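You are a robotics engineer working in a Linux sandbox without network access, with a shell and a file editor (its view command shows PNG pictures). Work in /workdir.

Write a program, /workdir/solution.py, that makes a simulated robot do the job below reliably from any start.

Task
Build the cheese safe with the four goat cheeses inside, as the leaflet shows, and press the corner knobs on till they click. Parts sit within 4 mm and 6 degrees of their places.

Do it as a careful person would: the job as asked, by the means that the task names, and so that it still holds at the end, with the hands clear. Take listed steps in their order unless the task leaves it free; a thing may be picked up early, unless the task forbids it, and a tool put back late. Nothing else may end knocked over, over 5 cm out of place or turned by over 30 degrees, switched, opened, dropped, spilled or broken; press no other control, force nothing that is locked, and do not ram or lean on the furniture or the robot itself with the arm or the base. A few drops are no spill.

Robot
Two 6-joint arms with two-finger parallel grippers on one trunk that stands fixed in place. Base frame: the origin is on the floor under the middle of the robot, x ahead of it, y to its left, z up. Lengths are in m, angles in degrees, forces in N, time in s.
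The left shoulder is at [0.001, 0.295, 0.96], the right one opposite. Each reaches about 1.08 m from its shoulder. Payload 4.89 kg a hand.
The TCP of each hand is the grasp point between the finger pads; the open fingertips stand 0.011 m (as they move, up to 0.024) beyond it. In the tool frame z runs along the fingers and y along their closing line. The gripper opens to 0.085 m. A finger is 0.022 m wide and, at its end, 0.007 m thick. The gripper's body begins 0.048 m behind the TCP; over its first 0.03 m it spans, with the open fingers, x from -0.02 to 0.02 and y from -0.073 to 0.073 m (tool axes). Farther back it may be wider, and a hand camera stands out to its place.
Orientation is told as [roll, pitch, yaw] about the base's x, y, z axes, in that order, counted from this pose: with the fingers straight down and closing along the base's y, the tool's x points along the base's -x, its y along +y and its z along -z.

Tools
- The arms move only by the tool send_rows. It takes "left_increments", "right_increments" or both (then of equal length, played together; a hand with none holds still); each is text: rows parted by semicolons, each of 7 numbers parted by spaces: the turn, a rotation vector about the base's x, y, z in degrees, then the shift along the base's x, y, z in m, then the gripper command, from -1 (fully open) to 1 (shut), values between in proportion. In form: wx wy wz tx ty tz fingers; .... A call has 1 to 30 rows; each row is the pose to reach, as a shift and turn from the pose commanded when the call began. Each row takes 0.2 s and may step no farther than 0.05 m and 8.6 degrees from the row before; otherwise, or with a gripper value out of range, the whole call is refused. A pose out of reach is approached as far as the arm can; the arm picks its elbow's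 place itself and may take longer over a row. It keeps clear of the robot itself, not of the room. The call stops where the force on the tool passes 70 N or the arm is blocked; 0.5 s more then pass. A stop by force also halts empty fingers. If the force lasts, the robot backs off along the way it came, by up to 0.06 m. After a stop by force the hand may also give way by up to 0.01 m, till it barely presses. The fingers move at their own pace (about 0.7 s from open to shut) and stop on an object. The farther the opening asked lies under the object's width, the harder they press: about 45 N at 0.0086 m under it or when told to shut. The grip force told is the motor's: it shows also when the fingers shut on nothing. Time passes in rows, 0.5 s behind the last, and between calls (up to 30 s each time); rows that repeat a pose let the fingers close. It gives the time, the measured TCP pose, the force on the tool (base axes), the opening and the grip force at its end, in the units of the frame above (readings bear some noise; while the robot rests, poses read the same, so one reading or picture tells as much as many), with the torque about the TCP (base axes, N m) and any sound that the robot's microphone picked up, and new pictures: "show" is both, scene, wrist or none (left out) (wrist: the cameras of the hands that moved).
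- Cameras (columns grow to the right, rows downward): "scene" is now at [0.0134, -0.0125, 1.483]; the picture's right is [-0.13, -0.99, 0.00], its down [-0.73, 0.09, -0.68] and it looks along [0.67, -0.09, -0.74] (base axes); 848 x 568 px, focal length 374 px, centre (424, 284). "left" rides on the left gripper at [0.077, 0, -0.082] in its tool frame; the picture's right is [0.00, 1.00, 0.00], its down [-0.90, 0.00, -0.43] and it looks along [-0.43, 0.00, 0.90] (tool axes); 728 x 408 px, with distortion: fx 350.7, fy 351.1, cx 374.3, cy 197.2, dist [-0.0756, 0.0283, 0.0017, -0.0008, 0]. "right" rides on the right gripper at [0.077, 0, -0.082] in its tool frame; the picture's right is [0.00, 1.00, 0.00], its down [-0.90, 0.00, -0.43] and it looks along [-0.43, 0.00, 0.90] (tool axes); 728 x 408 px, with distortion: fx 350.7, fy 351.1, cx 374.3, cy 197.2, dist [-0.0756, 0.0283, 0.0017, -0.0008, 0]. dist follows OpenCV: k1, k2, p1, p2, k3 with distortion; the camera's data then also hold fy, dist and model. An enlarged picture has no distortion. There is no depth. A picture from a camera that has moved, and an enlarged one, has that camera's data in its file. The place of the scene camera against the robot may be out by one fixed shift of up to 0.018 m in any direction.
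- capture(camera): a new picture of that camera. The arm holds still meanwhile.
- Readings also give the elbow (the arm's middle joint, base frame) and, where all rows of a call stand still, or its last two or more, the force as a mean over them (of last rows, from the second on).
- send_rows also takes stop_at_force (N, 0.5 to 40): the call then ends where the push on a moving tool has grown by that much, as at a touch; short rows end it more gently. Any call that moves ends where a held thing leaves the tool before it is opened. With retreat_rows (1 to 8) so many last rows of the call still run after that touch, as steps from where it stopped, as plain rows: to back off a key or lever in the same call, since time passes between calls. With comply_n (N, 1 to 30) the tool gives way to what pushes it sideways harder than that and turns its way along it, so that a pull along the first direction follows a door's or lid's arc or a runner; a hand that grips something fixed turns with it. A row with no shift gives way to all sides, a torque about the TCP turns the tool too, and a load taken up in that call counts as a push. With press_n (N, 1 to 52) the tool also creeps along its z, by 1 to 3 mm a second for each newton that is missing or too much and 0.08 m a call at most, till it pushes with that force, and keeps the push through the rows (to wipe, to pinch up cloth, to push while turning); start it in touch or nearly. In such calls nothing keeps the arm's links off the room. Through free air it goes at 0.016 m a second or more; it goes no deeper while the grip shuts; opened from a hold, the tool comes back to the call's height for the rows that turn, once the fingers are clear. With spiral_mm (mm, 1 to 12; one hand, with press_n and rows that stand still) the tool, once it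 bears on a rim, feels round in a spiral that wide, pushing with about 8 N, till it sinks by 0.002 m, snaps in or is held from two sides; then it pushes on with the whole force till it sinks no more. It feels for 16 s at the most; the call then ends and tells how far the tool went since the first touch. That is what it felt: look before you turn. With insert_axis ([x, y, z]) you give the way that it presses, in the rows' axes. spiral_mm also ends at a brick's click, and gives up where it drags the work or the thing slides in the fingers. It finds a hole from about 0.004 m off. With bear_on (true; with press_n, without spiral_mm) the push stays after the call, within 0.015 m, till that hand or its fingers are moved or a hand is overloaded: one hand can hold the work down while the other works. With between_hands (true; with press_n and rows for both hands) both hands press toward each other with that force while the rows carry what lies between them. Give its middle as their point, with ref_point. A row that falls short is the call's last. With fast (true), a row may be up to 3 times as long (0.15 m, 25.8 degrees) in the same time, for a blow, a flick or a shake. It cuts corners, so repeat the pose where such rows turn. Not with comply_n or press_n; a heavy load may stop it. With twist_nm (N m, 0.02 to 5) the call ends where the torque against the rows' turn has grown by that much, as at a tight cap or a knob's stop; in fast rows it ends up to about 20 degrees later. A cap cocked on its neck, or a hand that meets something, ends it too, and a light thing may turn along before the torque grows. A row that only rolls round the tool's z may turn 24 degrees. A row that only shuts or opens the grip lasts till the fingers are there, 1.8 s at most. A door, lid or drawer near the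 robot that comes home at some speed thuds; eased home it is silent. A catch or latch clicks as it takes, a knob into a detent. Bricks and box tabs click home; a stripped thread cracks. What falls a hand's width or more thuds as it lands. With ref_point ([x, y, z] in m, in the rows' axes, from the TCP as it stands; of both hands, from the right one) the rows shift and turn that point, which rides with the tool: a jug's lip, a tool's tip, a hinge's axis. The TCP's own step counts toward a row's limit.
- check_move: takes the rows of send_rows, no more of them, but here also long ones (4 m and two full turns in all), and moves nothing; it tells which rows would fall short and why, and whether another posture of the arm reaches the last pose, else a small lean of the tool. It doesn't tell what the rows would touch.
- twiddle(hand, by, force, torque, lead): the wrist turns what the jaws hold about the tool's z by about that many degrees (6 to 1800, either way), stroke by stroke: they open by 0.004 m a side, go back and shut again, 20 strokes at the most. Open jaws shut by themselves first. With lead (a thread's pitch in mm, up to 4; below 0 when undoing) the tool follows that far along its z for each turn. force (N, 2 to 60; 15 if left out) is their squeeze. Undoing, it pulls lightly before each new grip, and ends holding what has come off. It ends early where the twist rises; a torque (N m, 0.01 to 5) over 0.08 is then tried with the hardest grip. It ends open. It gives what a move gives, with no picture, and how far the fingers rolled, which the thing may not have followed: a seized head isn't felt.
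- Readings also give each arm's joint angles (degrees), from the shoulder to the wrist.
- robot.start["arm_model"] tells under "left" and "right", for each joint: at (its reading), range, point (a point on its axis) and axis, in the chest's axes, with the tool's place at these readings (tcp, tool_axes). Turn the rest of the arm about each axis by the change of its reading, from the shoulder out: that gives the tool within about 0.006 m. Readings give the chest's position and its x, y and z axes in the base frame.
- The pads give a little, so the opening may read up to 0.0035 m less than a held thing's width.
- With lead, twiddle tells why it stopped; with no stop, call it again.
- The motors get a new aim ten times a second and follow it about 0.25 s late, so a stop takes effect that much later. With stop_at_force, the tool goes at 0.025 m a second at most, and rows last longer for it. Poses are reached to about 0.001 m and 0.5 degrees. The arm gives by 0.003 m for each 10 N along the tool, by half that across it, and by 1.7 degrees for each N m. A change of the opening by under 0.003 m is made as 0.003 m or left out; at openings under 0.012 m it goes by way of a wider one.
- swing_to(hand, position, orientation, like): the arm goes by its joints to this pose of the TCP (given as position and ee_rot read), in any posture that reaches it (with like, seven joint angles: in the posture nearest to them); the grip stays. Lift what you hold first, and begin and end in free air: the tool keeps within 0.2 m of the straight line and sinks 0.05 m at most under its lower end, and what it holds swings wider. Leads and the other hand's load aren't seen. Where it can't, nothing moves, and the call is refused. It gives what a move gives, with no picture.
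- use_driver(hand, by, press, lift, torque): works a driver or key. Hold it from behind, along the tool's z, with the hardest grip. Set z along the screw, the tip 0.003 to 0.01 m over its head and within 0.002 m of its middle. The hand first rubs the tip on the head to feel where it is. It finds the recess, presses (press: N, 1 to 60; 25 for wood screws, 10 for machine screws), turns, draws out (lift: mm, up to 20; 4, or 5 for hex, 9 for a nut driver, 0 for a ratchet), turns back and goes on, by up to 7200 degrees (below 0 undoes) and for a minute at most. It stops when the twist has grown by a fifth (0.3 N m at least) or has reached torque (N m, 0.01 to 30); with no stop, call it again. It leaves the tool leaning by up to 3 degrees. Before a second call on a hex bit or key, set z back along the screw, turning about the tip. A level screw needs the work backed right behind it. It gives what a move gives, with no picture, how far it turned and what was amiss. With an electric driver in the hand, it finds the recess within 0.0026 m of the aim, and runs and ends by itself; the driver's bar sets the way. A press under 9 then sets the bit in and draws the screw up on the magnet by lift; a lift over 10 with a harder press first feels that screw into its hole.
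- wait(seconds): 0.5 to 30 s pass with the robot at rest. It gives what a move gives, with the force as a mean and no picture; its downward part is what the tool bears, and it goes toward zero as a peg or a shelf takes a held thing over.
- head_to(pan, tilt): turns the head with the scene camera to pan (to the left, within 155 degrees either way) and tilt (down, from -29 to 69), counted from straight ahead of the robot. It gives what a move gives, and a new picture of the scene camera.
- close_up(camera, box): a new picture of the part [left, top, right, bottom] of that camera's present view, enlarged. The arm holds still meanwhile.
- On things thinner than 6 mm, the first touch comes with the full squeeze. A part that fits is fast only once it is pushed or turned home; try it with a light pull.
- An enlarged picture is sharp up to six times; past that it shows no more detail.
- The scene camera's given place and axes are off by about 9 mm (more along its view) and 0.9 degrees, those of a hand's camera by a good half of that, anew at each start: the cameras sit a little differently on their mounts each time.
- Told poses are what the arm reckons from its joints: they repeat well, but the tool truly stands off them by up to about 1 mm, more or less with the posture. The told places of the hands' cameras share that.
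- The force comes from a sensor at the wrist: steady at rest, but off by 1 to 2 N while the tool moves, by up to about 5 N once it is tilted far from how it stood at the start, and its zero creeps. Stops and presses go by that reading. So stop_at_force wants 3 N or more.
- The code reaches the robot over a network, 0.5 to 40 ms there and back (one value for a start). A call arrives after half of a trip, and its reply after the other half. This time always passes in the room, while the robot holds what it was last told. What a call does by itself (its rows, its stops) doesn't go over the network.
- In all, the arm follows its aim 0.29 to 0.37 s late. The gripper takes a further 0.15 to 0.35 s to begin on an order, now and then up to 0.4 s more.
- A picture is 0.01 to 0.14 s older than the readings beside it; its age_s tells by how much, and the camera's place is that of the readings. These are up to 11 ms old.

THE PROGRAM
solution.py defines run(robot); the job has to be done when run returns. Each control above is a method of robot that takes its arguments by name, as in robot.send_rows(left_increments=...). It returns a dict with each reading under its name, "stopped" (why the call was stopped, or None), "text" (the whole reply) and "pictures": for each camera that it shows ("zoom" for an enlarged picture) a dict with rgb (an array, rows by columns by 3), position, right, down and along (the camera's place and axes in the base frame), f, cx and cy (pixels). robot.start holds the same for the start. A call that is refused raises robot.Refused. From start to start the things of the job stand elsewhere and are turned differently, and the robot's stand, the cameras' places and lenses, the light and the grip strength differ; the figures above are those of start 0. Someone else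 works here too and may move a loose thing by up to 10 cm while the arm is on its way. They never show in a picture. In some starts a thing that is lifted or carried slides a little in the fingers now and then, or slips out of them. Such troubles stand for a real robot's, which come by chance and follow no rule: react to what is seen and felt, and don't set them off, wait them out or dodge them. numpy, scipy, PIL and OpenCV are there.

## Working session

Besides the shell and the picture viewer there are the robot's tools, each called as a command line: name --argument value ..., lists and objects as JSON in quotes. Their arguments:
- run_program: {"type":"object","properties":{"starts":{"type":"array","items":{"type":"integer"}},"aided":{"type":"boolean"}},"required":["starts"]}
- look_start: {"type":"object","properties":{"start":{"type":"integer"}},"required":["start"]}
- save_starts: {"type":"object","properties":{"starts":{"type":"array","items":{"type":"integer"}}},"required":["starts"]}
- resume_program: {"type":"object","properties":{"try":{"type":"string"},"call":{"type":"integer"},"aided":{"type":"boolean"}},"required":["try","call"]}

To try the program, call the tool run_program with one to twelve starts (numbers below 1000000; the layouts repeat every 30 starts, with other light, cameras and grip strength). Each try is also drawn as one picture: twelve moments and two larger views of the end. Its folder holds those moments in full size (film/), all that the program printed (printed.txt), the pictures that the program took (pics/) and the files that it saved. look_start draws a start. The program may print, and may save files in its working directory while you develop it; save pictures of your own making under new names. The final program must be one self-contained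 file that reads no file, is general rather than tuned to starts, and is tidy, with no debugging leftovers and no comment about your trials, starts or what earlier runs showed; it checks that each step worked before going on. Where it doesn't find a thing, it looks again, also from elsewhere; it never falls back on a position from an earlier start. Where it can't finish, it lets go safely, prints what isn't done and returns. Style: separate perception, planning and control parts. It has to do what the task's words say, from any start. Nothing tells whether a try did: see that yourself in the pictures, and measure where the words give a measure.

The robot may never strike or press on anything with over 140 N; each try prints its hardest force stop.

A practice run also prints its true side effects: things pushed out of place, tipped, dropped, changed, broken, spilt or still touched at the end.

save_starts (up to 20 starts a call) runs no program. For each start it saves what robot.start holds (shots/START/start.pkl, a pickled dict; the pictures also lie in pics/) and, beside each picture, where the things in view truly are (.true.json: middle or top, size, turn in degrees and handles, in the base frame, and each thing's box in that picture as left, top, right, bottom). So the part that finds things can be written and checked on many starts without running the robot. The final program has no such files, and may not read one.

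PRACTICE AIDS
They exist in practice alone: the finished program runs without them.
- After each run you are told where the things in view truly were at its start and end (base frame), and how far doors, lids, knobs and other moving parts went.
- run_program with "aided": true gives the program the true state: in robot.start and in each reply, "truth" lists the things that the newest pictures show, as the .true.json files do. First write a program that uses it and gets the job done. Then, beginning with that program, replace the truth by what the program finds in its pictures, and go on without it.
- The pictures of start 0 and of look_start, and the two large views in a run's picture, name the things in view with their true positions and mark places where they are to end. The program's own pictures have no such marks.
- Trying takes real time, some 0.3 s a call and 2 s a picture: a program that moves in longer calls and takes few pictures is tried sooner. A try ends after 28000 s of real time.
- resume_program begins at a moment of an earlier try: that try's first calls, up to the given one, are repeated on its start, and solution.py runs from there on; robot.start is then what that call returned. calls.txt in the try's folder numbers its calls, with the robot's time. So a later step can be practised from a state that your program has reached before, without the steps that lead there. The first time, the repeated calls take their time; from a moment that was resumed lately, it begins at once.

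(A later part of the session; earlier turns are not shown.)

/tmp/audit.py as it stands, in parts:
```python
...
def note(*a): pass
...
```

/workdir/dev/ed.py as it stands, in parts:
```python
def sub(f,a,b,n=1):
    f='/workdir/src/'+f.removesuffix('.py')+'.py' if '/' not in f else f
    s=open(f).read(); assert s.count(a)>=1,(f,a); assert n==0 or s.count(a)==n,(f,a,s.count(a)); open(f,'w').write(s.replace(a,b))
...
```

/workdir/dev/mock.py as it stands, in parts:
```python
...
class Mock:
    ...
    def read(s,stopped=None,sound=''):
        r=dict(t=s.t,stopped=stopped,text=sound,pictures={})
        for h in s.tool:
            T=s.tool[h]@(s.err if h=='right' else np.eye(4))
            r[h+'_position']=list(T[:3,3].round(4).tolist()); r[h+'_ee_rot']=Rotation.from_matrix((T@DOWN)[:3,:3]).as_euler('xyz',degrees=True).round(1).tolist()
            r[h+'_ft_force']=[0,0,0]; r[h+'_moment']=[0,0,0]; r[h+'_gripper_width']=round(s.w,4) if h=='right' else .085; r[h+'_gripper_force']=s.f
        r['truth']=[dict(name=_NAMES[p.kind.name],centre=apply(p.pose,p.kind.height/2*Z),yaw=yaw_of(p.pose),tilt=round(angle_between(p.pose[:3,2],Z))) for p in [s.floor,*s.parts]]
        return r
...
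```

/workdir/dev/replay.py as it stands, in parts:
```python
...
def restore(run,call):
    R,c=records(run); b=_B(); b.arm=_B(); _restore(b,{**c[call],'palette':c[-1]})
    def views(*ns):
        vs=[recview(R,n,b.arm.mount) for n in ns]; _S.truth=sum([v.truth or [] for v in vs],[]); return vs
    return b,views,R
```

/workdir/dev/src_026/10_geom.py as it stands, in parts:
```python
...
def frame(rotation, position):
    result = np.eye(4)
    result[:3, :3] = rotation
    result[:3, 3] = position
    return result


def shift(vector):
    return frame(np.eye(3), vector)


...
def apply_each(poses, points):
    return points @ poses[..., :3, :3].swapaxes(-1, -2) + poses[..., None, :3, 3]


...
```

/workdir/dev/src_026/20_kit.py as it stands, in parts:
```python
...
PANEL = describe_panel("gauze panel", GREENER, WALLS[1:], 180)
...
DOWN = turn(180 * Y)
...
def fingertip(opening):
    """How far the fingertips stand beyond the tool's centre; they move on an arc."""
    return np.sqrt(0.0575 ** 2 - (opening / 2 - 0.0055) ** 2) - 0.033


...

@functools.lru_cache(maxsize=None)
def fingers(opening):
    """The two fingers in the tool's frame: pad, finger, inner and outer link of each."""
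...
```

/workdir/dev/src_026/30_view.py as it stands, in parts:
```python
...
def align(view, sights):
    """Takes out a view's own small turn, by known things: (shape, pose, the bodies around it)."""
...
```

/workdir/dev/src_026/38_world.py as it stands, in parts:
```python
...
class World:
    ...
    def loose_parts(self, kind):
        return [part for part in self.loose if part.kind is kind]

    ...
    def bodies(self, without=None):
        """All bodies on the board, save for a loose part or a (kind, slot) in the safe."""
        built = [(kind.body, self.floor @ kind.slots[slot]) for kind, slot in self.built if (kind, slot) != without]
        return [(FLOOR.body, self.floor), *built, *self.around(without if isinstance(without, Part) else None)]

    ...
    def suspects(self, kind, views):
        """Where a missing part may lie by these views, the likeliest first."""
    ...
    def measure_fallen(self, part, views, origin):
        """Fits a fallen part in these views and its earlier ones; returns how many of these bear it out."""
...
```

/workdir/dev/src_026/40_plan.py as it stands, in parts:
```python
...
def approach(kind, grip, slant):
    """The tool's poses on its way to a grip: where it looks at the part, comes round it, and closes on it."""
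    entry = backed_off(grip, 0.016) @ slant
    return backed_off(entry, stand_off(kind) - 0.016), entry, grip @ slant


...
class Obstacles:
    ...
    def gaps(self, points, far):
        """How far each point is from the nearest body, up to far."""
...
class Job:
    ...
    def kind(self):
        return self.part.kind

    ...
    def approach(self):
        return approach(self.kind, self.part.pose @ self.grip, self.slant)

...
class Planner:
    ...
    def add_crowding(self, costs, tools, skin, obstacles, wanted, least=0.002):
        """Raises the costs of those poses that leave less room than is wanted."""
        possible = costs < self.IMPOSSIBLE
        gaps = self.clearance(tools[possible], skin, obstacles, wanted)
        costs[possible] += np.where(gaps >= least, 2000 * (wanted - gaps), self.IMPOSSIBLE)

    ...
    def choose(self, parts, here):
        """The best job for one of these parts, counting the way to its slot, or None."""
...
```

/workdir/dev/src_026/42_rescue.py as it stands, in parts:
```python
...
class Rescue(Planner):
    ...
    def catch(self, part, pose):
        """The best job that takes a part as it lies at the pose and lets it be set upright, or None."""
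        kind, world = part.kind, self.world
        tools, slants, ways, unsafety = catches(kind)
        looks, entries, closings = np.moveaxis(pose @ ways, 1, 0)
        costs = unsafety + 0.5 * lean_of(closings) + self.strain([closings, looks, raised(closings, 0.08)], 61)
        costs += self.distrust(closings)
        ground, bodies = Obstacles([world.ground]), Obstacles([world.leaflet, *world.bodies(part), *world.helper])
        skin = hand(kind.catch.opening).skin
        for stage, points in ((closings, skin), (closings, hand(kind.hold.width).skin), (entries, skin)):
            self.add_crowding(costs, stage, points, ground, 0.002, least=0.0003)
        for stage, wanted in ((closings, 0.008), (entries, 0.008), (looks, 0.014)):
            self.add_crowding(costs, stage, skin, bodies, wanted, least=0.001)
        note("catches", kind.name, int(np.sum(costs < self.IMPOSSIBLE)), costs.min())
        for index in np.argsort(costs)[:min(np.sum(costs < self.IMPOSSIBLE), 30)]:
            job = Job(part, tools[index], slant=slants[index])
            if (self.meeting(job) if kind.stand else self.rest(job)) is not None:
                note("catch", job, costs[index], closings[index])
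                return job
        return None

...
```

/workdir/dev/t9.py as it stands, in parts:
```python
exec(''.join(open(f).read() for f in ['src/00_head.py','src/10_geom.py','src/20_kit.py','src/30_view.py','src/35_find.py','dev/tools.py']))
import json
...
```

View /workdir/runs/026_start411/film.png

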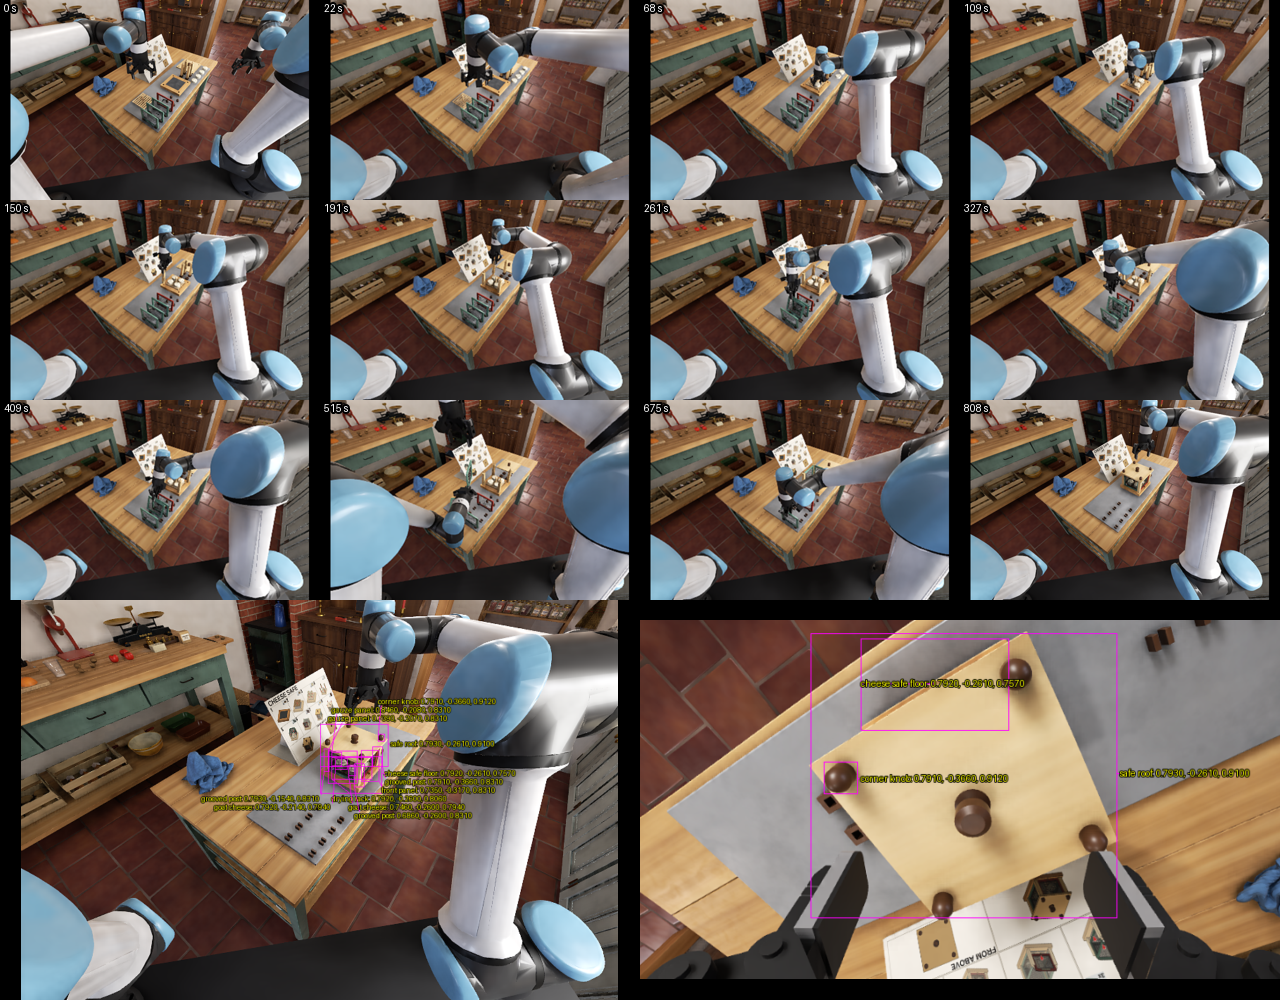

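```bash
cd /workdir; n=$(grep -n "MISHAP" runs/026_start411/log.txt | head -1 | cut -d: -f1); sed -n "$((n-12)),\$p" runs/026_start411/log.txt | grep -v "option\|  job\|capture\|knock\|facings" | cut -c1-210 | head -150
```

```text
   #102 219.4 send_rows n14  [0.4939, -0.0462, 0.919] [0.1, -0.3, 44.5] F [0.6, 0.0, 0.4] M [0.02, 0.08, 0.0] w 0.0259 0.0  
 loose gauze panel q 0.95/1450 (-0.1 0.1 -0.1 mm; 0.0 0.0 0.1) 
   #104 222.3 send_rows n3 {'stop_at_force': 4} [0.4939, -0.0461, 0.8661] [0.2, -0.1, 44.6] F [0.5, 0.1, 0.8] M [0.0, 0.07, 0.0] w 0.0259 0.0  
   #105 223.7 send_rows n1  [0.4939, -0.0461, 0.866] [0.2, -0.1, 44.6] F [0.6, -0.1, 0.8] M [0.01, 0.08, 0.01] w 0.0067 38.4  
   #106 226.4 send_rows n18  [0.5556, -0.0099, 1.0139] [0.2, -0.1, 44.6] F [0.0, 0.3, -0.8] M [-0.03, 0.0, 0.0] w 0.0 30.1 stopped in row 10 (right hand): the held thing left the tool; the commanded pose is now
 MISHAP the gauze panel has slipped out of the fingers
   #108 228.7 send_rows n8  [0.7526, -0.2706, 1.0422] [0.3, 0.2, 14.6] F [0.2, 0.3, 0.5] M [-0.02, 0.03, -0.01] w 0.0853 0.0  
 placed gauze panel 0 q 0.24/819 (0.2 0.5 -0.3 mm; -0.1 0.1 -0.3) 
 placed gauze panel 1 q 0.26/819 (-1.3 -1.1 0.4 mm; 0.2 0.0 0.1) 
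 placed gauze panel 2 q 0.21/807 (-0.3 -1.1 0.1 mm; 0.1 -0.0 -2.8) 
== call 109 t 229 cpu 52 built 9
   #110 232.0 send_rows n13  [0.59, -0.1036, 1.0421] [0.1, -10.0, 114.7] F [0.7, -0.5, 0.2] M [0.07, 0.08, 0.0] w 0.0853 0.0  
   #112 234.5 send_rows n9  [0.4809, -0.0834, 1.0415] [0.0, -10.0, 44.5] F [0.8, 0.0, -0.5] M [0.02, 0.08, 0.02] w 0.0853 0.1  
   #114 237.0 send_rows n9  [0.4623, 0.0266, 1.0416] [-0.2, -10.2, -25.5] F [0.3, -0.7, 0.0] M [0.1, 0.03, 0.03] w 0.0853 0.0  
  guesses gauze panel [0.5009 0.1291 0.0981]
 suspect gauze panel q 0.90/2540 uvh [-0.3268 -0.0341  0.0563] tilt 21 yaw -91
 suspect gauze panel q 0.47/915 uvh [-0.2964 -0.0336 -0.0057] tilt 177 yaw 90
 suspect gauze panel q 0.53/1302 uvh [-0.3037 -0.0607  0.0568] tilt 1 yaw -91
   #116 243.8 send_rows n2  [0.4964, -0.023, 1.0054] [-0.1, -10.1, -35.3] F [-0.2, 0.4, 0.8] M [-0.05, -0.01, 0.0] w 0.0853 0.0  
   #118 247.1 send_rows n13  [0.5168, -0.0965, 1.0059] [-0.1, -10.3, 64.5] F [0.4, 0.0, -0.2] M [0.02, 0.04, 0.01] w 0.0853 0.0  
 fallen gauze panel rough 0.83 q 0.83 [1359. 1114.] moved (0.4 -0.2 0.4 mm; 0.1 -0.0 -0.1) uvh [-0.3269 -0.0345  0.0568] tilt 21 yaw -91
  catches gauze panel 33 137.117
  meeting 8.1999 0.02 0.0 75.0 [-0.0758  0.      0.0585]
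 catch gauze panel cost 137 lean 25 slant (0.0 4.0 0.0 mm; 0.0 0.0 0.0) grip [-0.0456  0.      0.1317] tilt 15
   #120 255.9 send_rows n25  [0.6127, -0.0463, 0.9138] [-21.4, -14.2, -131.5] F [-0.7, -0.1, 0.6] M [0.05, -0.11, -0.06] w 0.0219 0.1  
 fallen gauze panel rough 0.79 q 0.95 [546.] moved (-0.2 0.5 -0.2 mm; -0.2 -0.6 -179.9) uvh [-0.3261 -0.0344  0.0563] tilt 21 yaw 89
   #122 260.7 send_rows n3 {'stop_at_force': 4} [0.5918, -0.0433, 0.8653] [-21.7, -13.7, -131.3] F [-0.3, -0.9, 0.3] M [0.15, -0.04, -0.09] w 0.0219 0.2  
   #123 266.4 send_rows n1  [0.5922, -0.0437, 0.8655] [-21.2, -13.8, -131.2] F [1.2, -2.8, 0.2] M [-0.1, -0.2, -0.26] w 0.0157 38.8  
 MISSED gauze panel [ 0.5917 -0.0431  0.865 ]
   #124 267.9 send_rows n3  [0.6141, -0.0467, 0.9125] [-21.8, -13.6, -131.1] F [0.0, -1.0, -0.1] M [0.16, 0.02, -0.11] w 0.0224 0.0  
   #125 274.6 send_rows n30  [0.5895, -0.0994, 1.0375] [2.1, -9.9, 106.4] F [0.5, -0.5, -0.4] M [0.09, 0.07, -0.03] w 0.0848 0.1  
   #126 275.4 send_rows n1  [0.5882, -0.1016, 1.0416] [-0.1, -10.3, 114.5] F [-0.2, -0.7, -0.2] M [0.14, -0.04, -0.03] w 0.0848 0.0  
   #128 277.9 send_rows n9  [0.4789, -0.0809, 1.0415] [0.0, -10.2, 44.6] F [0.8, -0.2, -0.3] M [0.04, 0.07, 0.02] w 0.0848 0.1  
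   #130 280.4 send_rows n9  [0.4602, 0.0289, 1.0422] [-0.2, -10.2, -25.3] F [0.4, -0.4, -0.1] M [0.06, 0.04, 0.02] w 0.0848 0.1  
  guesses gauze panel [0.4924 0.1401 0.0948]
 suspect gauze panel q 0.90/2560 uvh [-0.3266 -0.0339  0.0564] tilt 20 yaw -91
 suspect gauze panel q 0.37/1434 uvh [-0.2953 -0.0393 -0.0001] tilt 102 yaw 86
 suspect gauze panel q 0.50/1245 uvh [-0.2974 -0.0241  0.0439] tilt 168 yaw -90
   #132 287.7 send_rows n2  [0.4976, -0.0231, 1.0054] [-0.2, -9.8, -35.4] F [0.1, 0.2, 0.0] M [-0.03, 0.02, 0.01] w 0.0848 0.1  
   #134 291.1 send_rows n13  [0.5168, -0.0964, 1.0063] [0.0, -10.1, 64.5] F [1.1, -1.3, -0.7] M [0.21, 0.12, 0.03] w 0.0848 0.1  
 fallen gauze panel rough 0.86 q 0.86 [1353. 1113.] moved (0.4 -0.2 0.7 mm; -0.1 -0.1 179.9) uvh [-0.3266 -0.0343  0.0572] tilt 20 yaw 88
  catches gauze panel 36 137.3155
  meeting 8.171 0.02 0.0 75.0 [0.0741 0.     0.0247]
 catch gauze panel cost 137 lean 25 slant (0.0 -4.0 0.0 mm; 0.0 0.0 0.0) grip [-0.0456  0.      0.1317] tilt 15
   #136 294.7 send_rows n5  [0.6123, -0.0457, 0.9141] [21.0, 14.3, 48.5] F [0.0, -0.5, -0.3] M [0.11, 0.02, -0.06] w 0.0224 0.2  
 fallen gauze panel rough 0.84 q 0.90 [452.] moved (-0.2 -0.4 -0.5 mm; -0.6 -0.1 0.1) uvh [-0.3265 -0.034   0.0566] tilt 21 yaw -91
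   #138 299.1 send_rows n3 {'stop_at_force': 4} [0.5922, -0.043, 0.8655] [21.7, 14.0, 48.7] F [0.1, 0.0, -0.4] M [0.06, 0.04, -0.03] w 0.0224 0.0  
   #139 304.7 send_rows n1  [0.5926, -0.0434, 0.8655] [21.2, 14.1, 48.4] F [1.1, -2.4, 0.0] M [-0.1, -0.16, -0.16] w 0.0157 39.1  
 MISSED gauze panel [ 0.5918 -0.0426  0.8653]
   #140 306.3 send_rows n3  [0.6138, -0.0462, 0.9135] [21.9, 13.9, 48.5] F [-0.1, -0.3, -1.0] M [0.07, 0.08, -0.05] w 0.0224 0.0  
   #141 308.8 send_rows n9  [0.5877, -0.1011, 1.0413] [0.2, -10.0, 114.5] F [-0.1, -0.7, -0.8] M [0.14, -0.01, -0.03] w 0.0853 0.1  
   #143 311.2 send_rows n9  [0.479, -0.0815, 1.0421] [-0.1, -9.9, 44.6] F [0.9, -0.4, -0.5] M [0.07, 0.08, 0.02] w 0.0853 0.0  
   #145 313.7 send_rows n9  [0.4604, 0.0295, 1.042] [-0.2, -10.1, -25.3] F [0.9, -0.4, 0.0] M [0.05, 0.1, 0.01] w 0.0853 0.0  
  guesses gauze panel [0.5053 0.1499 0.0866]
 suspect gauze panel q 0.90/2573 uvh [-0.3263 -0.0339  0.0566] tilt 20 yaw -92
 suspect gauze panel q 0.54/840 uvh [-0.2947 -0.0372 -0.0023] tilt 91 yaw -17
 suspect gauze panel q 0.49/2056 uvh [-0.3313 -0.034   0.0535] tilt 34 yaw 88
   #147 320.3 send_rows n2  [0.4975, -0.023, 1.0064] [0.2, -9.7, -35.4] F [-0.1, 0.1, 0.5] M [-0.01, -0.01, 0.01] w 0.0853 0.0  
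   #149 323.6 send_rows n13  [0.5167, -0.0975, 1.0063] [0.2, -10.2, 64.7] F [-0.2, 0.3, 0.0] M [-0.03, -0.04, -0.01] w 0.0853 0.0  
 fallen gauze panel rough 0.85 q 0.85 [1347. 1113.] moved (0.1 -0.1 0.3 mm; 0.0 -0.0 -0.0) uvh [-0.3263 -0.0339  0.0569] tilt 20 yaw -92
  catches gauze panel 38 143.2221
  meeting 6.7061 0.02 0.0 75.0 [0.0753 0.     0.1017]
 catch gauze panel cost 143 lean 2 slant (0.0 3.8 -0.0 mm; 18.0 0.0 0.0) grip [-0.04   -0.      0.1325] tilt 0
   #151 326.9 send_rows n3  [0.587, -0.0452, 0.9216] [2.0, 0.2, 42.7] F [-0.3, -0.1, 0.6] M [0.02, -0.05, -0.01] w 0.0219 0.0  
 fallen gauze panel rough 0.85 q 0.89 [1391.] moved (-0.3 0.2 -0.4 mm; 0.0 0.2 0.1) uvh [-0.3262 -0.0338  0.0565] tilt 20 yaw -92
   #153 330.5 send_rows n3 {'stop_at_force': 4} [0.5821, -0.0407, 0.8693] [2.0, 0.2, 42.7] F [0.2, -0.3, 1.2] M [0.05, 0.01, 0.0] w 0.0219 0.0  
   #154 336.1 send_rows n1  [0.5826, -0.0405, 0.87] [2.1, -0.1, 43.3] F [-1.3, 0.0, 3.4] M [0.26, 0.09, 0.21] w 0.0157 39.0  
 MISSED gauze panel [ 0.5823 -0.0409  0.8693]
   #155 337.7 send_rows n3  [0.5871, -0.0459, 0.9211] [2.1, -0.2, 42.8] F [0.0, -0.8, -0.8] M [0.12, 0.0, -0.02] w 0.0224 0.1  
   #156 340.2 send_rows n9  [0.589, -0.1026, 1.0416] [-0.1, -9.9, 114.4] F [0.2, -0.1, -0.7] M [0.06, 0.01, -0.01] w 0.0853 0.0  
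   #158 342.6 send_rows n9  [0.48, -0.082, 1.042] [-0.2, -10.1, 44.5] F [0.8, -0.5, -0.2] M [0.09, 0.08, 0.03] w 0.0853 0.1  
   #160 345.1 send_rows n9  [0.461, 0.028, 1.0421] [0.0, -10.1, -25.6] F [0.9, -0.8, 0.2] M [0.1, 0.1, 0.01] w 0.0853 0.0  
  guesses gauze panel [0.4985 0.1349 0.1013]
 suspect gauze panel q 0.89/2583 uvh [-0.3242 -0.0338  0.0571] tilt 18 yaw 88
 suspect gauze panel q 0.41/1572 uvh [-0.288  -0.0363 -0.0041] tilt 101 yaw -92
 suspect gauze panel q 0.37/1166 uvh [-0.277  -0.0477 -0.004 ] tilt 96 yaw -2
   #162 352.2 send_rows n2  [0.4989, -0.0245, 1.0065] [0.0, -9.9, -35.5] F [0.4, 0.2, 0.3] M [-0.04, 0.06, 0.0] w 0.0853 0.1  
   #164 355.5 send_rows n13  [0.5177, -0.0987, 1.0064] [0.0, -10.1, 64.5] F [0.9, 0.1, -0.2] M [-0.02, 0.11, 0.02] w 0.0853 0.1  
 fallen gauze panel rough 0.83 q 0.82 [1371. 1100.] moved (0.1 0.0 0.6 mm; -0.1 -0.1 0.1) uvh [-0.3242 -0.0338  0.0577] tilt 18 yaw 89
  catches gauze panel 51 142.9927
  meeting 6.7061 0.02 0.0 75.0 [0.0753 0.     0.0417]
 catch gauze panel cost 143 lean 0 slant (0.0 -3.8 -0.0 mm; -18.0 0.0 0.0) grip [ 0.04   -0.      0.1325] tilt 0
   #166 363.1 send_rows n25  [0.585, -0.0441, 0.9233] [0.2, -0.2, -136.9] F [0.0, -0.1, -0.3] M [0.01, -0.02, 0.01] w 0.0219 0.1  
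 fallen gauze panel rough 0.84 q 0.87 [1256.] moved (0.2 0.0 -0.3 mm; 0.2 -0.1 -0.1) uvh [-0.3241 -0.0338  0.0574] tilt 18 yaw 88
   #168 367.3 send_rows n3 {'stop_at_force': 4} [0.5822, -0.0409, 0.8708] [-0.1, 0.2, -136.8] F [0.5, 0.3, 0.8] M [-0.04, 0.06, 0.02] w 0.0219 0.1  
   #169 372.9 send_rows n1  [0.5824, -0.0404, 0.8715] [-0.8, 0.2, -136.7] F [-0.8, 1.4, 2.4] M [0.17, 0.37, 0.25] w 0.0157 38.5  
 MISSED gauze panel [ 0.5823 -0.0406  0.8708]
   #170 374.5 send_rows n3  [0.586, -0.0443, 0.9223] [-0.3, 0.1, -137.1] F [0.4, -0.7, -0.3] M [0.11, 0.05, 0.0] w 0.0219 0.0  
   #171 381.2 send_rows n30  [0.5918, -0.103, 1.0381] [1.2, -9.7, 106.3] F [0.5, 0.0, -0.5] M [0.03, 0.05, -0.01] w 0.0853 0.1  
   #172 382.0 send_rows n1  [0.5923, -0.1051, 1.0414] [-0.1, -10.1, 114.4] F [0.3, -0.7, -0.5] M [0.12, 0.03, -0.01] w 0.0853 0.1  
   #174 384.5 send_rows n9  [0.4823, -0.0844, 1.0419] [0.2, -10.2, 44.3] F [1.2, -0.4, -0.4] M [0.06, 0.12, 0.03] w 0.0853 0.1  
   #176 386.9 send_rows n9  [0.4635, 0.0255, 1.0419] [0.0, -9.9, -25.4] F [0.8, -0.6, 0.3] M [0.09, 0.09, 0.02] w 0.0853 0.0  
  guesses gauze panel [0.4956 0.1373 0.0895]
 suspect gauze panel q 0.90/2598 uvh [-0.3226 -0.0335  0.0574] tilt 16 yaw -91
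 suspect gauze panel q 0.36/1142 uvh [-0.2633 -0.0478 -0.0069] tilt 89 yaw -2
 suspect gauze panel q 0.62/1209 uvh [-0.2998 -0.0451  0.0447] tilt 91 yaw 5
   #178 392.7 send_rows n2  [0.5003, -0.0255, 1.0064] [0.1, -9.9, -35.4] F [0.8, -0.1, 0.0] M [0.01, 0.08, 0.01] w 0.0853 0.2  
   #180 396.0 send_rows n13  [0.5199, -0.0995, 1.007] [0.0, -10.2, 64.6] F [-0.1, 0.3, 0.0] M [-0.04, -0.03, 0.0] w 0.0853 0.1  
 fallen gauze panel rough 0.83 q 0.83 [1370. 1074.] moved (-0.3 0.3 1.2 mm; 0.4 0.1 -0.1) uvh [-0.3225 -0.0333  0.0586] tilt 16 yaw -92
  catches gauze panel 69 132.0341
  meeting 6.7061 0.02 0.0 75.0 [-0.0753  0.      0.0417]
 catch gauze panel cost 132 lean 16 slant (0.0 4.0 0.0 mm; 0.0 0.0 0.0) grip [-0.02    0.      0.1325] tilt 0
   #182 404.1 send_rows n25  [0.5828, -0.0693, 0.9208] [-16.0, -0.1, -137.1] F [-0.3, -0.1, -0.4] M [0.05, -0.05, -0.03] w 0.0216 0.0  
 fallen gauze panel rough 0.82 q 0.97 [549.] moved (-0.3 -0.2 -1.0 mm; -0.6 0.2 0.2) uvh [-0.3223 -0.0332  0.0575] tilt 17 yaw -91
   #184 408.7 send_rows n3 {'stop_at_force': 4} [0.5727, -0.0586, 0.8695] [-16.7, 0.1, -137.0] F [0.3, -0.4, 0.3] M [0.07, 0.02, -0.02] w 0.0216 0.0  
   #185 414.3 send_rows n1  [0.573, -0.0588, 0.8699] [-16.3, 0.2, -136.3] F [1.5, -2.0, 0.6] M [0.0, -0.22, 0.36] w 0.0151 39.6  
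 MISSED gauze panel [ 0.5731 -0.0591  0.8691]
   #186 415.9 send_rows n3  [0.5832, -0.0702, 0.9197] [-16.5, 0.1, -137.0] F [0.6, -0.5, -0.7] M [0.1, 0.09, -0.02] w 0.0219 0.1  
   #187 422.6 send_rows n30  [0.5938, -0.1059, 1.0379] [1.5, -10.0, 106.3] F [0.2, -0.7, -0.4] M [0.11, 0.02, -0.01] w 0.0848 0.0  
   #188 423.4 send_rows n1  [0.5934, -0.1072, 1.0414] [0.3, -9.9, 114.2] F [0.3, -0.3, -0.5] M [0.07, 0.03, 0.0] w 0.0848 0.1  
   #190 425.9 send_rows n9  [0.4847, -0.0874, 1.0416] [-0.3, -9.9, 44.3] F [1.5, -0.4, -0.1] M [0.07, 0.18, 0.04] w 0.0848 0.1  
   #192 428.4 send_rows n9  [0.4656, 0.0235, 1.042] [0.2, -10.1, -25.6] F [0.2, -0.3, 0.5] M [0.04, 0.02, 0.01] w 0.0848 0.0  
  guesses gauze panel [0.4959 0.128  0.1031]
 suspect gauze panel q 0.91/2413 uvh [-0.3211 -0.0337  0.0574] tilt 16 yaw -90
 suspect gauze panel q 0.33/1233 uvh [-0.264  -0.0468 -0.0059] tilt 87 yaw -1
 suspect gauze panel q 0.31/1629 uvh [-0.2865 -0.0342 -0.0065] tilt 108 yaw -89
   #194 435.3 send_rows n2  [0.5011, -0.0266, 1.007] [0.2, -9.9, -35.5] F [0.2, 0.4, 0.5] M [-0.05, 0.03, -0.01] w 0.0848 0.2  
   #196 438.6 send_rows n13  [0.5207, -0.1011, 1.0067] [-0.2, -10.3, 64.7] F [0.6, -0.3, -0.2] M [0.04, 0.07, 0.02] w 0.0848 0.0  
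 fallen gauze panel rough 0.83 q 0.82 [1253.  972.] moved (-0.1 -0.2 0.7 mm; -0.2 -0.2 180.0) uvh [-0.3213 -0.0336  0.0581] tilt 16 yaw 90
  catches gauze panel 173 107.178
  meeting 6.7061 0.02 0.0 75.0 [0.0753 0.     0.0817]
 catch gauze panel cost 107 lean 16 slant (0.0 -4.0 0.0 mm; 0.0 0.0 0.0) grip [ 0.     -0.      0.1285] tilt 0
   #198 442.8 send_rows n4  [0.5684, -0.0817, 0.9174] [15.7, 0.1, 44.4] F [0.2, -0.3, -0.1] M [0.07, 0.03, -0.01] w 0.0216 0.1  
 fallen gauze panel rough 0.83 q 0.89 [455.] moved (0.2 -0.1 -0.6 mm; 0.4 -0.5 -179.9) uvh [-0.3212 -0.0335  0.0575] tilt 16 yaw 90
   #200 447.2 send_rows n3 {'stop_at_force': 4} [0.5586, -0.0719, 0.8658] [16.2, 0.5, 44.5] F [0.0, -0.4, -0.1] M [0.08, -0.01, -0.02] w 0.0216 0.0  
   #201 452.8 send_rows n1  [0.5587, -0.0721, 0.8664] [15.9, 0.5, 44.6] F [1.3, -1.9, 2.1] M [0.0, -0.12, 0.05] w 0.0151 38.5  
 MISSED gauze panel [ 0.5586 -0.0716  0.8655]
   #202 454.4 send_rows n3  [0.569, -0.0819, 0.9161] [15.9, 0.4, 44.5] F [0.4, -0.4, -0.8] M [0.09, 0.07, -0.02] w 0.0216 0.2  
   #203 456.9 send_rows n9  [0.5948, -0.1081, 1.0418] [0.0, -10.0, 114.6] F [0.4, -1.2, -0.9] M [0.19, 0.05, -0.02] w 0.0853 0.0  
   #205 459.4 send_rows n9  [0.4858, -0.0877, 1.0417] [-0.1, -10.0, 44.5] F [0.9, 0.2, -0.4] M [-0.01, 0.09, 0.02] w 0.0853 0.1  
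   #207 461.8 send_rows n9  [0.4667, 0.0223, 1.042] [-0.1, -10.1, -25.6] F [0.7, -0.8, 0.3] M [0.1, 0.08, 0.01] w 0.0853 0.0  
  guesses gauze panel [0.4838 0.1302 0.1155]
 suspect gauze panel q 0.91/2373 uvh [-0.3195 -0.0336  0.0578] tilt 14 yaw 90
 suspect gauze panel q 0.54/759 uvh [-0.2813 -0.0368 -0.0133] tilt 92 yaw -113
 suspect gauze panel q 0.33/1268 uvh [-0.2697 -0.0457 -0.0057] tilt 88 yaw -1
   #209 467.1 send_rows n2  [0.503, -0.0276, 1.0067] [0.0, -9.8, -35.6] F [0.4, 0.4, 0.6] M [-0.05, 0.05, 0.0] w 0.0853 0.1  
   #211 470.5 send_rows n13  [0.5215, -0.1019, 1.0065] [0.0, -10.0, 64.7] F [0.1, -0.5, -0.4] M [0.09, -0.02, 0.0] w 0.0853 0.1  
 fallen gauze panel rough 0.90 q 0.90 [1249.  876.] moved (0.1 0.3 1.1 mm; -0.0 -0.3 -180.0) uvh [-0.3197 -0.0335  0.0589] tilt 14 yaw -90
  catches gauze panel 208 106.0003
  meeting 6.7061 0.02 0.0 75.0 [0.0753 0.     0.0817]
 catch gauze panel cost 106 lean 14 slant (0.0 4.0 0.0 mm; 0.0 0.0 0.0) grip [ 0.     -0.      0.1285] tilt 0
   #213 478.0 send_rows n25  [0.5673, -0.0803, 0.9184] [-14.3, -0.1, -135.4] F [0.2, -0.7, 0.5] M [0.11, -0.01, -0.02] w 0.0219 0.0  
 fallen gauze panel rough 0.87 q 0.98 [519.] moved (0.1 -0.2 -1.0 mm; 0.4 -0.3 0.0) uvh [-0.3194 -0.0337  0.0579] tilt 15 yaw 90
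   #215 481.4 send_rows n3 {'stop_at_force': 4} [0.5578, -0.072, 0.8663] [-14.6, 0.3, -135.3] F [-0.1, -1.1, 0.4] M [0.15, -0.03, -0.03] w 0.0219 0.0  
   #216 487.0 send_rows n1  [0.5586, -0.0729, 0.867] [-14.3, 0.3, -135.4] F [1.9, -2.4, 1.2] M [-0.03, -0.07, -0.06] w 0.0149 38.9  
  meeting 6.755 0.02 0.0 75.1138 [0.0753 0.     0.0217]
   #217 493.3 send_rows n27  [0.5967, -0.0343, 1.1021] [0.0, 0.2, -20.2] F [0.6, 0.3, -0.8] M [-0.04, 0.1, -0.01] w 0.014 38.8  
 held gauze panel q 0.64/857 vs grip (-7.3 2.6 0.2 mm; -0.0 -0.3 0.7) 
  meeting 6.6742 0.02 0.0 74.7886 [0.0753 0.     0.1017]
   #219 495.4 send_rows n4  [0.5901, -0.0289, 1.1028] [0.0, 0.2, -20.2] F [0.4, 0.2, -0.6] M [-0.02, 0.05, -0.01] w 0.0135 38.9  
```

```bash
cd /workdir; n=$(grep -n "#219 " runs/026_start411/log.txt | head -1 | cut -d: -f1); sed -n "$n,\$p" runs/026_start411/log.txt | grep -v "option\|  job\|capture\|knock\|facings" | cut -c1-190 | head -90; cat dev/show.sh
```

```text
   #219 495.4 send_rows n4  [0.5901, -0.0289, 1.1028] [0.0, 0.2, -20.2] F [0.4, 0.2, -0.6] M [-0.02, 0.05, -0.01] w 0.0135 38.9  
 held gauze panel q 0.85/863 vs grip (7.3 0.6 0.4 mm; -0.0 0.3 -0.7) 
  meeting 6.7374 0.02 0.0 75.0675 [0.0753 0.     0.0217]
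   #221 497.5 send_rows n4  [0.5975, -0.031, 1.1018] [0.1, -0.3, -20.2] F [-0.3, 0.1, -0.9] M [-0.01, -0.03, 0.0] w 0.0135 39.2  
 held gauze panel q 0.84/857 vs grip (-0.1 -0.0 0.1 mm; -0.0 0.0 -0.0) 
   #223 501.7 send_rows L15  [0.4486, 0.0201, 1.0159] [0.2, -75.2, -20.1] F [-0.4, 0.5, -0.6] M [-0.04, -0.01, -0.11] w 0.0424 0.1  
   #224 505.7 send_rows L2 {'stop_at_force': 4} [0.526, -0.0074, 0.9944] [0.2, -75.4, -20.2] F [-0.7, 0.1, 0.1] M [0.0, 0.05, -0.03] w 0.0424 0.0  
   #225 507.3 send_rows L1  [0.5262, -0.0073, 0.9943] [0.3, -75.4, -20.3] F [0.4, 1.1, -0.3] M [0.01, 0.04, -0.1] w 0.0073 38.3  
   #226 509.1 send_rows n4  [0.5976, -0.0309, 1.1549] [0.0, -0.3, -20.1] F [0.4, -0.1, -0.2] M [0.01, 0.06, -0.01] w 0.0224 0.0  ['heard: thud']
   #227 511.4 send_rows n8  [0.719, -0.2559, 1.0423] [0.2, -10.0, -15.4] F [-0.3, -0.1, 0.1] M [0.02, -0.04, 0.02] w 0.0853 0.0  
   #229 512.6 send_rows L2  [0.524, -0.0144, 0.995] [0.2, -75.1, -15.1] F [1.0, 0.3, -0.7] M [0.0, 0.03, -0.15] w 0.0067 38.7  
   #230 514.9 send_rows n8  [0.5554, -0.005, 1.2393] [-0.2, -10.2, -35.3] F [0.2, -1.1, -0.2] M [0.14, 0.01, 0.03] w 0.0853 0.0  
   #232 518.1 send_rows n13  [0.5755, -0.0789, 1.2395] [-0.2, -9.9, 64.5] F [-0.3, -0.1, 0.2] M [0.02, -0.05, 0.0] w 0.0853 0.0  
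 fallen gauze panel rough 0.84 q 0.83 [1102. 1213.] moved (0.0 0.5 1.0 mm; 0.2 0.4 179.8) uvh [-0.298   0.0199  0.291 ] tilt 0 yaw 30
   #234 522.2 send_rows n10  [0.5956, -0.0348, 1.1505] [0.2, -0.2, -15.0] F [-0.5, -0.3, 0.5] M [0.06, -0.06, 0.01] w 0.0259 0.1  
 fallen gauze panel rough 0.84 q 0.93 [1395.] moved (0.0 0.7 0.2 mm; 0.0 0.4 -179.9) uvh [-0.2978  0.0196  0.2912] tilt 0 yaw 30
   #236 526.8 send_rows n3 {'stop_at_force': 4} [0.5959, -0.0346, 1.0977] [0.2, -0.2, -14.9] F [0.1, -0.4, -0.1] M [0.06, 0.0, 0.01] w 0.0259 0.1  
   #237 528.2 send_rows n1  [0.5959, -0.0346, 1.0977] [0.2, -0.2, -15.0] F [0.1, -0.3, 0.4] M [0.09, 0.0, -0.02] w 0.0067 37.6  
   #238 530.4 send_rows L5  [0.4444, 0.0066, 1.0173] [0.3, -75.1, -15.2] F [1.1, 0.1, -1.2] M [0.01, -0.06, -0.11] w 0.0421 0.0  
   #239 534.1 send_rows L15  [0.3499, 0.549, 1.2009] [-0.4, -0.3, 0.0] F [0.2, 0.2, -0.4] M [-0.02, 0.03, -0.05] w 0.0421 0.1  
   #240 536.9 send_rows n10  [0.8443, -0.2083, 1.0453] [-0.2, 0.0, -45.6] F [1.0, -0.3, -0.2] M [0.05, 0.14, -0.01] w 0.0067 37.9  
 held gauze panel q 0.94/920 vs grip (-0.3 0.1 -0.1 mm; 0.1 0.2 -0.0) 
 safe q 0.94/2095  part vs seat (0.1 1.2 149.9 mm; 0.3 0.3 -0.2)
   #242 544.1 send_rows n5 {'stop_at_force': 8} [0.8454, -0.2078, 0.8963] [0.2, 0.3, -45.6] F [-0.1, 0.2, 1.0] M [-0.03, -0.03, 0.0] w 0.0067 37.9 stopped in row 5 (right hand): the force on
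  gap gauze panel (0, 0) 0.0008
   #243 546.1 send_rows n4  [0.8458, -0.2087, 0.9492] [0.2, 0.3, -45.6] F [-0.1, 0.2, -0.4] M [-0.02, -0.02, -0.01] w 0.0259 0.0  
 placed gauze panel 1 q 0.96/1153 (0.5 -0.7 0.7 mm; -0.2 -0.0 -0.2) 
   #245 548.4 send_rows n8  [0.7528, -0.2711, 1.0414] [0.0, 0.1, 14.6] F [0.2, -0.2, 0.1] M [0.04, 0.04, -0.02] w 0.0853 0.1  
 placed cheese 0 q 0.93/171 (0.0 0.7 -0.3 mm; -0.0 -0.0 -0.0) 
 placed cheese 1 q 0.93/165 (0.0 -0.7 -0.2 mm; 0.0 0.0 -0.0) 
 placed cheese 2 q 0.93/123 (-0.4 -0.3 -0.2 mm; 0.0 -0.0 -0.0) 
 placed cheese 3 q 0.94/159 (-0.1 -0.3 -0.2 mm; 0.0 -0.0 -0.0) 
== call 246 t 548 cpu 124 built 10
   #247 551.8 send_rows n7  [0.5436, -0.093, 0.9191] [4.1, 0.1, 44.4] F [-0.1, -0.2, 0.4] M [0.04, -0.02, 0.0] w 0.0265 0.1  
 loose gauze panel q 0.18/810 (-12.6 0.8 -0.1 mm; 0.0 0.0 0.3) 
   #249 554.8 send_rows n9  [0.617, -0.1305, 1.0419] [-0.3, -10.1, 114.8] F [-0.5, -0.3, -0.3] M [0.07, -0.08, -0.03] w 0.0853 0.1  
   #251 557.2 send_rows n9  [0.5078, -0.11, 1.0414] [0.0, -10.2, 44.7] F [0.1, -0.3, -0.4] M [0.05, -0.02, 0.02] w 0.0853 0.1  
   #253 559.7 send_rows n9  [0.4894, -0.0001, 1.0419] [-0.2, -10.1, -25.4] F [0.1, -0.2, 0.6] M [0.04, 0.02, 0.01] w 0.0853 0.0  
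  guesses gauze panel [0.6845 0.3195 0.2002]
 suspect gauze panel q 0.82/2931 uvh [-0.3516  0.1152  0.0036] tilt 91 yaw 42
 suspect gauze panel q 0.40/2943 uvh [-0.3651  0.1139  0.0098] tilt 85 yaw -52
 suspect gauze panel q 0.40/2442 uvh [-0.3761  0.0956  0.0606] tilt 103 yaw 108
   #255 565.8 send_rows n4  [0.5865, 0.1003, 0.9531] [0.0, -10.1, -35.7] F [-0.7, 0.3, -0.2] M [-0.04, -0.13, 0.02] w 0.0853 0.0  
   #257 569.1 send_rows n13  [0.6052, 0.0254, 0.9534] [0.1, -9.9, 64.7] F [0.6, 0.5, 0.2] M [-0.06, 0.06, 0.0] w 0.0853 0.1  
 fallen gauze panel rough 0.71 q 0.71 [1546. 1505.] moved (0.0 -0.7 0.2 mm; 0.1 -0.2 -180.0) uvh [-0.3517  0.1153  0.0042] tilt 91 yaw -138
  catches gauze panel 0 10060.4144
  catches gauze panel 14 114.8994
  meeting 37.4937 0.02 60.0 75.0 [0.0741 0.     0.1047]
 catch gauze panel cost 115 lean 58 slant (0.0 -13.0 3.7 mm; -32.0 0.0 0.0) grip [-0.0802  0.      0.043 ] tilt 75
   #259 573.0 send_rows n11  [0.6263, 0.0714, 0.8073] [0.0, 0.2, -20.0] F [0.0, -0.2, 0.9] M [0.04, 0.0, 0.01] w 0.0605 0.1  
   #260 573.8 send_rows n1  [0.6268, 0.0707, 0.779] [0.0, 0.2, -19.9] F [0.3, 0.1, 1.0] M [-0.02, 0.04, 0.0] w 0.0605 0.0  
   #261 575.5 send_rows n2 {'stop_at_force': 4} [0.6269, 0.0707, 0.7654] [0.0, 0.2, -19.9] F [-0.3, 0.2, 1.4] M [-0.03, -0.01, 0.01] w 0.0605 0.1 stopped in row 2 (right hand): the force on 
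   #262 577.3 send_rows n6 {'press_n': 5} [0.5993, 0.0995, 0.765] [0.0, -0.3, -65.1] F [0.2, 0.1, 4.6] M [0.07, 0.06, 0.03] w 0.0605 1.2  
   #263 578.1 send_rows n1  [0.5987, 0.0997, 0.8023] [0.0, -0.4, -65.1] F [-0.4, -0.5, -0.3] M [0.07, -0.06, -0.01] w 0.0605 0.1  
   #264 579.0 send_rows n1  [0.5984, 0.0994, 0.8054] [0.3, 0.1, -65.1] F [-0.5, -0.2, 0.4] M [0.03, -0.07, -0.01] w 0.0605 0.1  
   #265 580.4 send_rows n4  [0.558, 0.1282, 0.9542] [-0.1, -9.7, -35.5] F [-0.5, 0.6, 0.1] M [-0.08, -0.07, -0.01] w 0.0853 0.1  
   #267 583.7 send_rows n13  [0.5771, 0.0549, 0.9538] [0.1, -9.8, 64.7] F [0.6, -0.2, -0.2] M [0.03, 0.07, 0.01] w 0.0853 0.0  
 fallen gauze panel rough 0.27 q 0.27 [1287. 1482.] moved (24.5 -1.2 10.7 mm; -3.0 -2.7 -0.3) uvh [-0.3694  0.1246  0.0023] tilt 94 yaw -1
   #269 586.7 send_rows n7  [0.5722, -0.0855, 1.0418] [-0.2, -9.9, 114.6] F [0.2, -0.1, -0.6] M [0.04, 0.03, 0.0] w 0.0853 0.1  
   #271 589.1 send_rows n9  [0.4623, -0.0648, 1.0418] [0.0, -10.0, 44.6] F [0.2, 0.0, 0.1] M [0.01, 0.0, 0.01] w 0.0853 0.1  
   #273 591.6 send_rows n9  [0.444, 0.0451, 1.0418] [-0.2, -9.8, -25.3] F [0.1, -0.7, 0.2] M [0.1, 0.0, 0.03] w 0.0853 0.0  
  guesses gauze panel [0.6666 0.2331 0.1842]
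 suspect gauze panel q 0.79/2931 uvh [-0.393   0.1183  0.0039] tilt 91 yaw -153
 suspect gauze panel q 0.79/2988 uvh [-0.393   0.1184  0.0037] tilt 90 yaw -153
 suspect gauze panel q 0.45/2862 uvh [-0.4067  0.122   0.0004] tilt 89 yaw 118
   #275 597.2 send_rows n4  [0.5595, 0.1314, 0.9535] [0.0, -9.7, -35.7] F [-0.2, 0.0, 1.1] M [0.01, -0.03, 0.01] w 0.0853 0.1  
   #277 600.5 send_rows n13  [0.5784, 0.0578, 0.9533] [0.2, -10.0, 64.4] F [-0.1, 0.3, -0.1] M [-0.04, -0.04, -0.01] w 0.0853 0.0  
 fallen gauze panel rough 0.76 q 0.75 [1494. 1498.] moved (0.1 0.8 -0.1 mm; 0.5 -0.1 -0.1) uvh [-0.393   0.1182  0.0041] tilt 91 yaw -153
  catches gauze panel 4 187.4427
  meeting 33.946 0.02 80.0 85.0 [-0.0741  0.      0.1047]
 catch gauze panel cost 187 lean 58 slant (0.0 16.4 5.8 mm; 32.0 0.0 0.0) grip [0.0869 0.     0.0922] tilt 105
   #279 606.8 send_rows n24  [0.4864, 0.1646, 0.7813] [58.0, -1.1, -93.3] F [1.2, -1.8, 2.2] M [0.13, 0.27, 0.22] w 0.0224 0.0  
 fallen gauze panel rough 0.79 q 0.91 [1306.] moved (-0.5 -2.2 -0.1 mm; -1.0 0.1 0.1) uvh [-0.3925  0.1182  0.0029] tilt 90 yaw -153
   #281 610.6 send_rows n3 {'stop_at_force': 4} [0.5339, 0.1609, 0.7607] [58.0, -0.4, -93.4] F [1.1, -2.0, 1.7] M [0.13, 0.23, 0.26] w 0.0224 0.2  
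   #282 611.8 send_rows n1  [0.5338, 0.1609, 0.761] [58.3, -0.4, -93.4] F [1.0, -1.8, 2.4] M [0.08, 0.01, 0.24] w 0.0089 39.3  
  meeting 33.8827 0.02 80.0 84.7479 [-0.0741  0.      0.1047]
   #283 618.8 send_rows n30  [0.6292, -0.0905, 1.0987] [-1.0, 80.0, -60.9] F [1.8, -2.7, 0.3] M [0.07, -0.09, -0.06] w 0.0067 38.8  
 held gauze panel q 0.80/384 vs grip (-0.4 -0.9 1.1 mm; -0.0 0.1 0.3) 
   #285 623.3 send_rows L17  [0.5086, 0.1137, 1.0516] [-2.4, -84.5, -57.0] F [-0.8, 0.7, 0.9] M [0.16, 0.15, -0.05] w 0.0421 0.0  
   #286 627.3 send_rows L2 {'stop_at_force': 4} [0.5517, 0.0406, 1.0442] [-3.3, -84.7, -56.4] F [-0.8, 1.2, 1.1] M [0.17, 0.18, -0.09] w 0.0421 0.1  
   #287 628.7 send_rows L1  [0.5517, 0.0407, 1.0443] [-3.0, -84.7, -56.6] F [-0.7, 1.4, 1.3] M [0.21, 0.19, -0.1] w 0.0067 38.2  
   #288 630.5 send_rows n4  [0.6552, -0.1354, 1.1082] [-1.1, 79.9, -61.0] F [1.5, -2.5, -0.3] M [0.21, -0.01, -0.12] w 0.0219 0.1  
   #289 633.8 send_rows n12  [0.7191, -0.2559, 1.0427] [0.1, -9.8, -15.6] F [-0.1, -0.3, -0.2] M [0.03, -0.03, 0.02] w 0.0853 0.1  
   #291 635.4 send_rows L4  [0.5595, 0.031, 1.0777] [-0.4, -60.2, -59.5] F [0.1, 0.5, -0.2] M [0.05, 0.11, -0.15] w 0.0067 38.6  
   #292 637.7 send_rows n8  [0.5555, -0.0044, 1.2385] [-0.2, -10.1, -35.3] F [0.1, -0.8, 0.7] M [0.12, 0.01, 0.02] w 0.0853 0.0  
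   #294 641.0 send_rows n13  [0.5754, -0.0783, 1.2392] [0.0, -9.9, 64.7] F [0.7, -0.5, -0.6] M [0.07, 0.08, 0.02] w 0.0853 0.1  
 fallen gauze panel rough 0.85 q 0.85 [ 974. 1161.] moved (-6.6 -0.3 0.8 mm; -2.2 0.1 -179.8) uvh [-0.3036  0.0216  0.2906] tilt 1 yaw 166
   #296 644.5 send_rows n7  [0.5944, -0.0308, 1.1498] [0.5, -1.2, 120.4] F [-0.5, 0.2, 0.5] M [-0.02, -0.08, 0.0] w 0.0265 0.0  
 fallen gauze panel rough 0.90 q 0.95 [1456.] moved (0.4 -1.0 1.0 mm; -0.5 0.3 179.9) uvh [-0.3037  0.0209  0.2916] tilt 1 yaw 166
   #298 649.1 send_rows n3 {'stop_at_force': 4} [0.5941, -0.0304, 1.0983] [0.1, -0.9, 120.3] F [-0.4, -0.3, 0.5] M [0.04, -0.05, 0.01] w 0.0265 0.1  
#!/bin/bash
# show.sh run from to : compact log
sed -E 's/stopped in row ([0-9]+) \(right hand\): the force on the tool changed.{0,40}/FS\1/; s/stopped in row ([0-9]+) \(right hand\): /STOP\1 /; s/; the commanded pose is now the//; s/np.float64//g; s/send_rows //; s/\{.stop_at_force.: ([0-9]+)\}/f\1/; s/ M \[[^]]*\]//' /workdir/runs/$1/log.txt | grep -v -E "facings|capture$" | awk -v a=$2 -v b=$3 '{if (match($0,/^   #[0-9]+/)) n=substr($0,5,RLENGTH-4)+0; if (n>=a && n<=b) print}' | cut -c1-${4:-190}
```

```bash
cd /workdir; export OMP_NUM_THREADS=1 OPENBLAS_NUM_THREADS=1; python - <<'E'
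exec(open('/workdir/dev/ed.py').read())
sub('20_kit.py','''@functools.lru_cache(maxsize=None)
def hand(opening):''','''def jaws(opening):
    """Points in the room that the pads sweep as they close, in the tool's frame."""
    tip, across = fingertip(opening), np.linspace(-opening / 2, opening / 2, int(opening / 0.004))
    return np.array(list(itertools.product((-0.008, 0, 0.008), across, tip - np.arange(0.002, 0.03, 0.006))))


@functools.lru_cache(maxsize=None)
def hand(opening):''')
sub('42_rescue.py','''        note("catches", kind.name''','''        possible = costs < self.IMPOSSIBLE
        costs[possible] += 400 * (bodies.gaps(apply_each(closings[possible], jaws(kind.catch.opening)), 0).min(1) < 0)
        note("catches", kind.name''')
E
cat > /tmp/t411.py <<'E'
exec(open('/workdir/dev/replay.py').read())
import time
b,views,R=restore('026_start411',109)
w=b.world; pl=b.planner
vs=views(111,113,115); w.align(vs)
p=w.suspects(PANEL,vs)[0]; w.loose.append(p)
w.measure_fallen(p,views(117,119),w.last_seen)
for i in range(4):
    t=time.time(); job=pl.catch(p,p.pose); print(time.time()-t)
    if not job: break
    pl.misses.append(job.approach()[2])
print(pl.choose([q for q in w.loose_parts(PANEL) if not q.views],DOWN@shift([0,0,0]) if 0 else shift((0.5,-0.1,1.0))@DOWN) is not None)
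E
python /tmp/t411.py 2>&1 | cut -c1-200 | tail -30
```

```text
  guesses gauze panel [0.4528 0.2091 0.141 ]
 suspect gauze panel q 0.90/1935 uvh [-0.3268 -0.0341  0.0563] tilt 21 yaw -91
 suspect gauze panel q 0.74/1287 uvh [-0.2964 -0.062   0.0589] tilt 179 yaw -90
 suspect gauze panel q 0.57/912 uvh [-0.295  -0.0388 -0.0138] tilt 92 yaw 103
 fallen gauze panel rough 0.82 q 0.82 [1098.  776.] moved (0.4 -0.2 0.4 mm; 0.0 -0.0 -0.0) uvh [-0.3269 -0.0345  0.0568] tilt 21 yaw -91
  catches gauze panel 817 53.429
  meeting 8.2148 0.02 0.0 75.0 [-0.0758  0.      0.0385]
 catch gauze panel cost 53 lean 25 slant (0.0 0.0 0.0 mm; 0.0 0.0 0.0) grip [-0.0432  0.      0.123 ] tilt 15
3.0188286304473877
  catches gauze panel 817 54.3748
  meeting 6.7061 0.02 0.0 75.0 [-0.0753  0.      0.0217]
 catch gauze panel cost 54 lean 3 slant (0.0 -7.6 1.2 mm; -18.0 0.0 0.0) grip [-0.04    0.      0.1235] tilt 0
0.9572508335113525
  catches gauze panel 817 54.3748
  meeting 6.7061 0.02 0.0 75.0 [0.0753 0.     0.1017]
 catch gauze panel cost 54 lean 3 slant (0.0 7.6 1.2 mm; 18.0 0.0 0.0) grip [-0.04   -0.      0.1235] tilt 0
0.8541643619537354
  catches gauze panel 817 69.0469
  meeting 12.3698 0.02 20.0 70.3165 [0.0741 0.     0.0247]
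 catch gauze panel cost 69 lean 28 slant (0.0 7.6 1.2 mm; 18.0 0.0 0.0) grip [-0.0462  0.      0.1218] tilt 30
1.0735080242156982
  job gauze panel 0 0 0 0 192.6319
  option 64.9082 12
  job gauze panel 0 0 180 0 197.1699
  option 64.9082 12
  job gauze panel 2 180 0 0 255.5495
  option 62.402 15
  job gauze panel 2 180 180 0 260.1051
True
```

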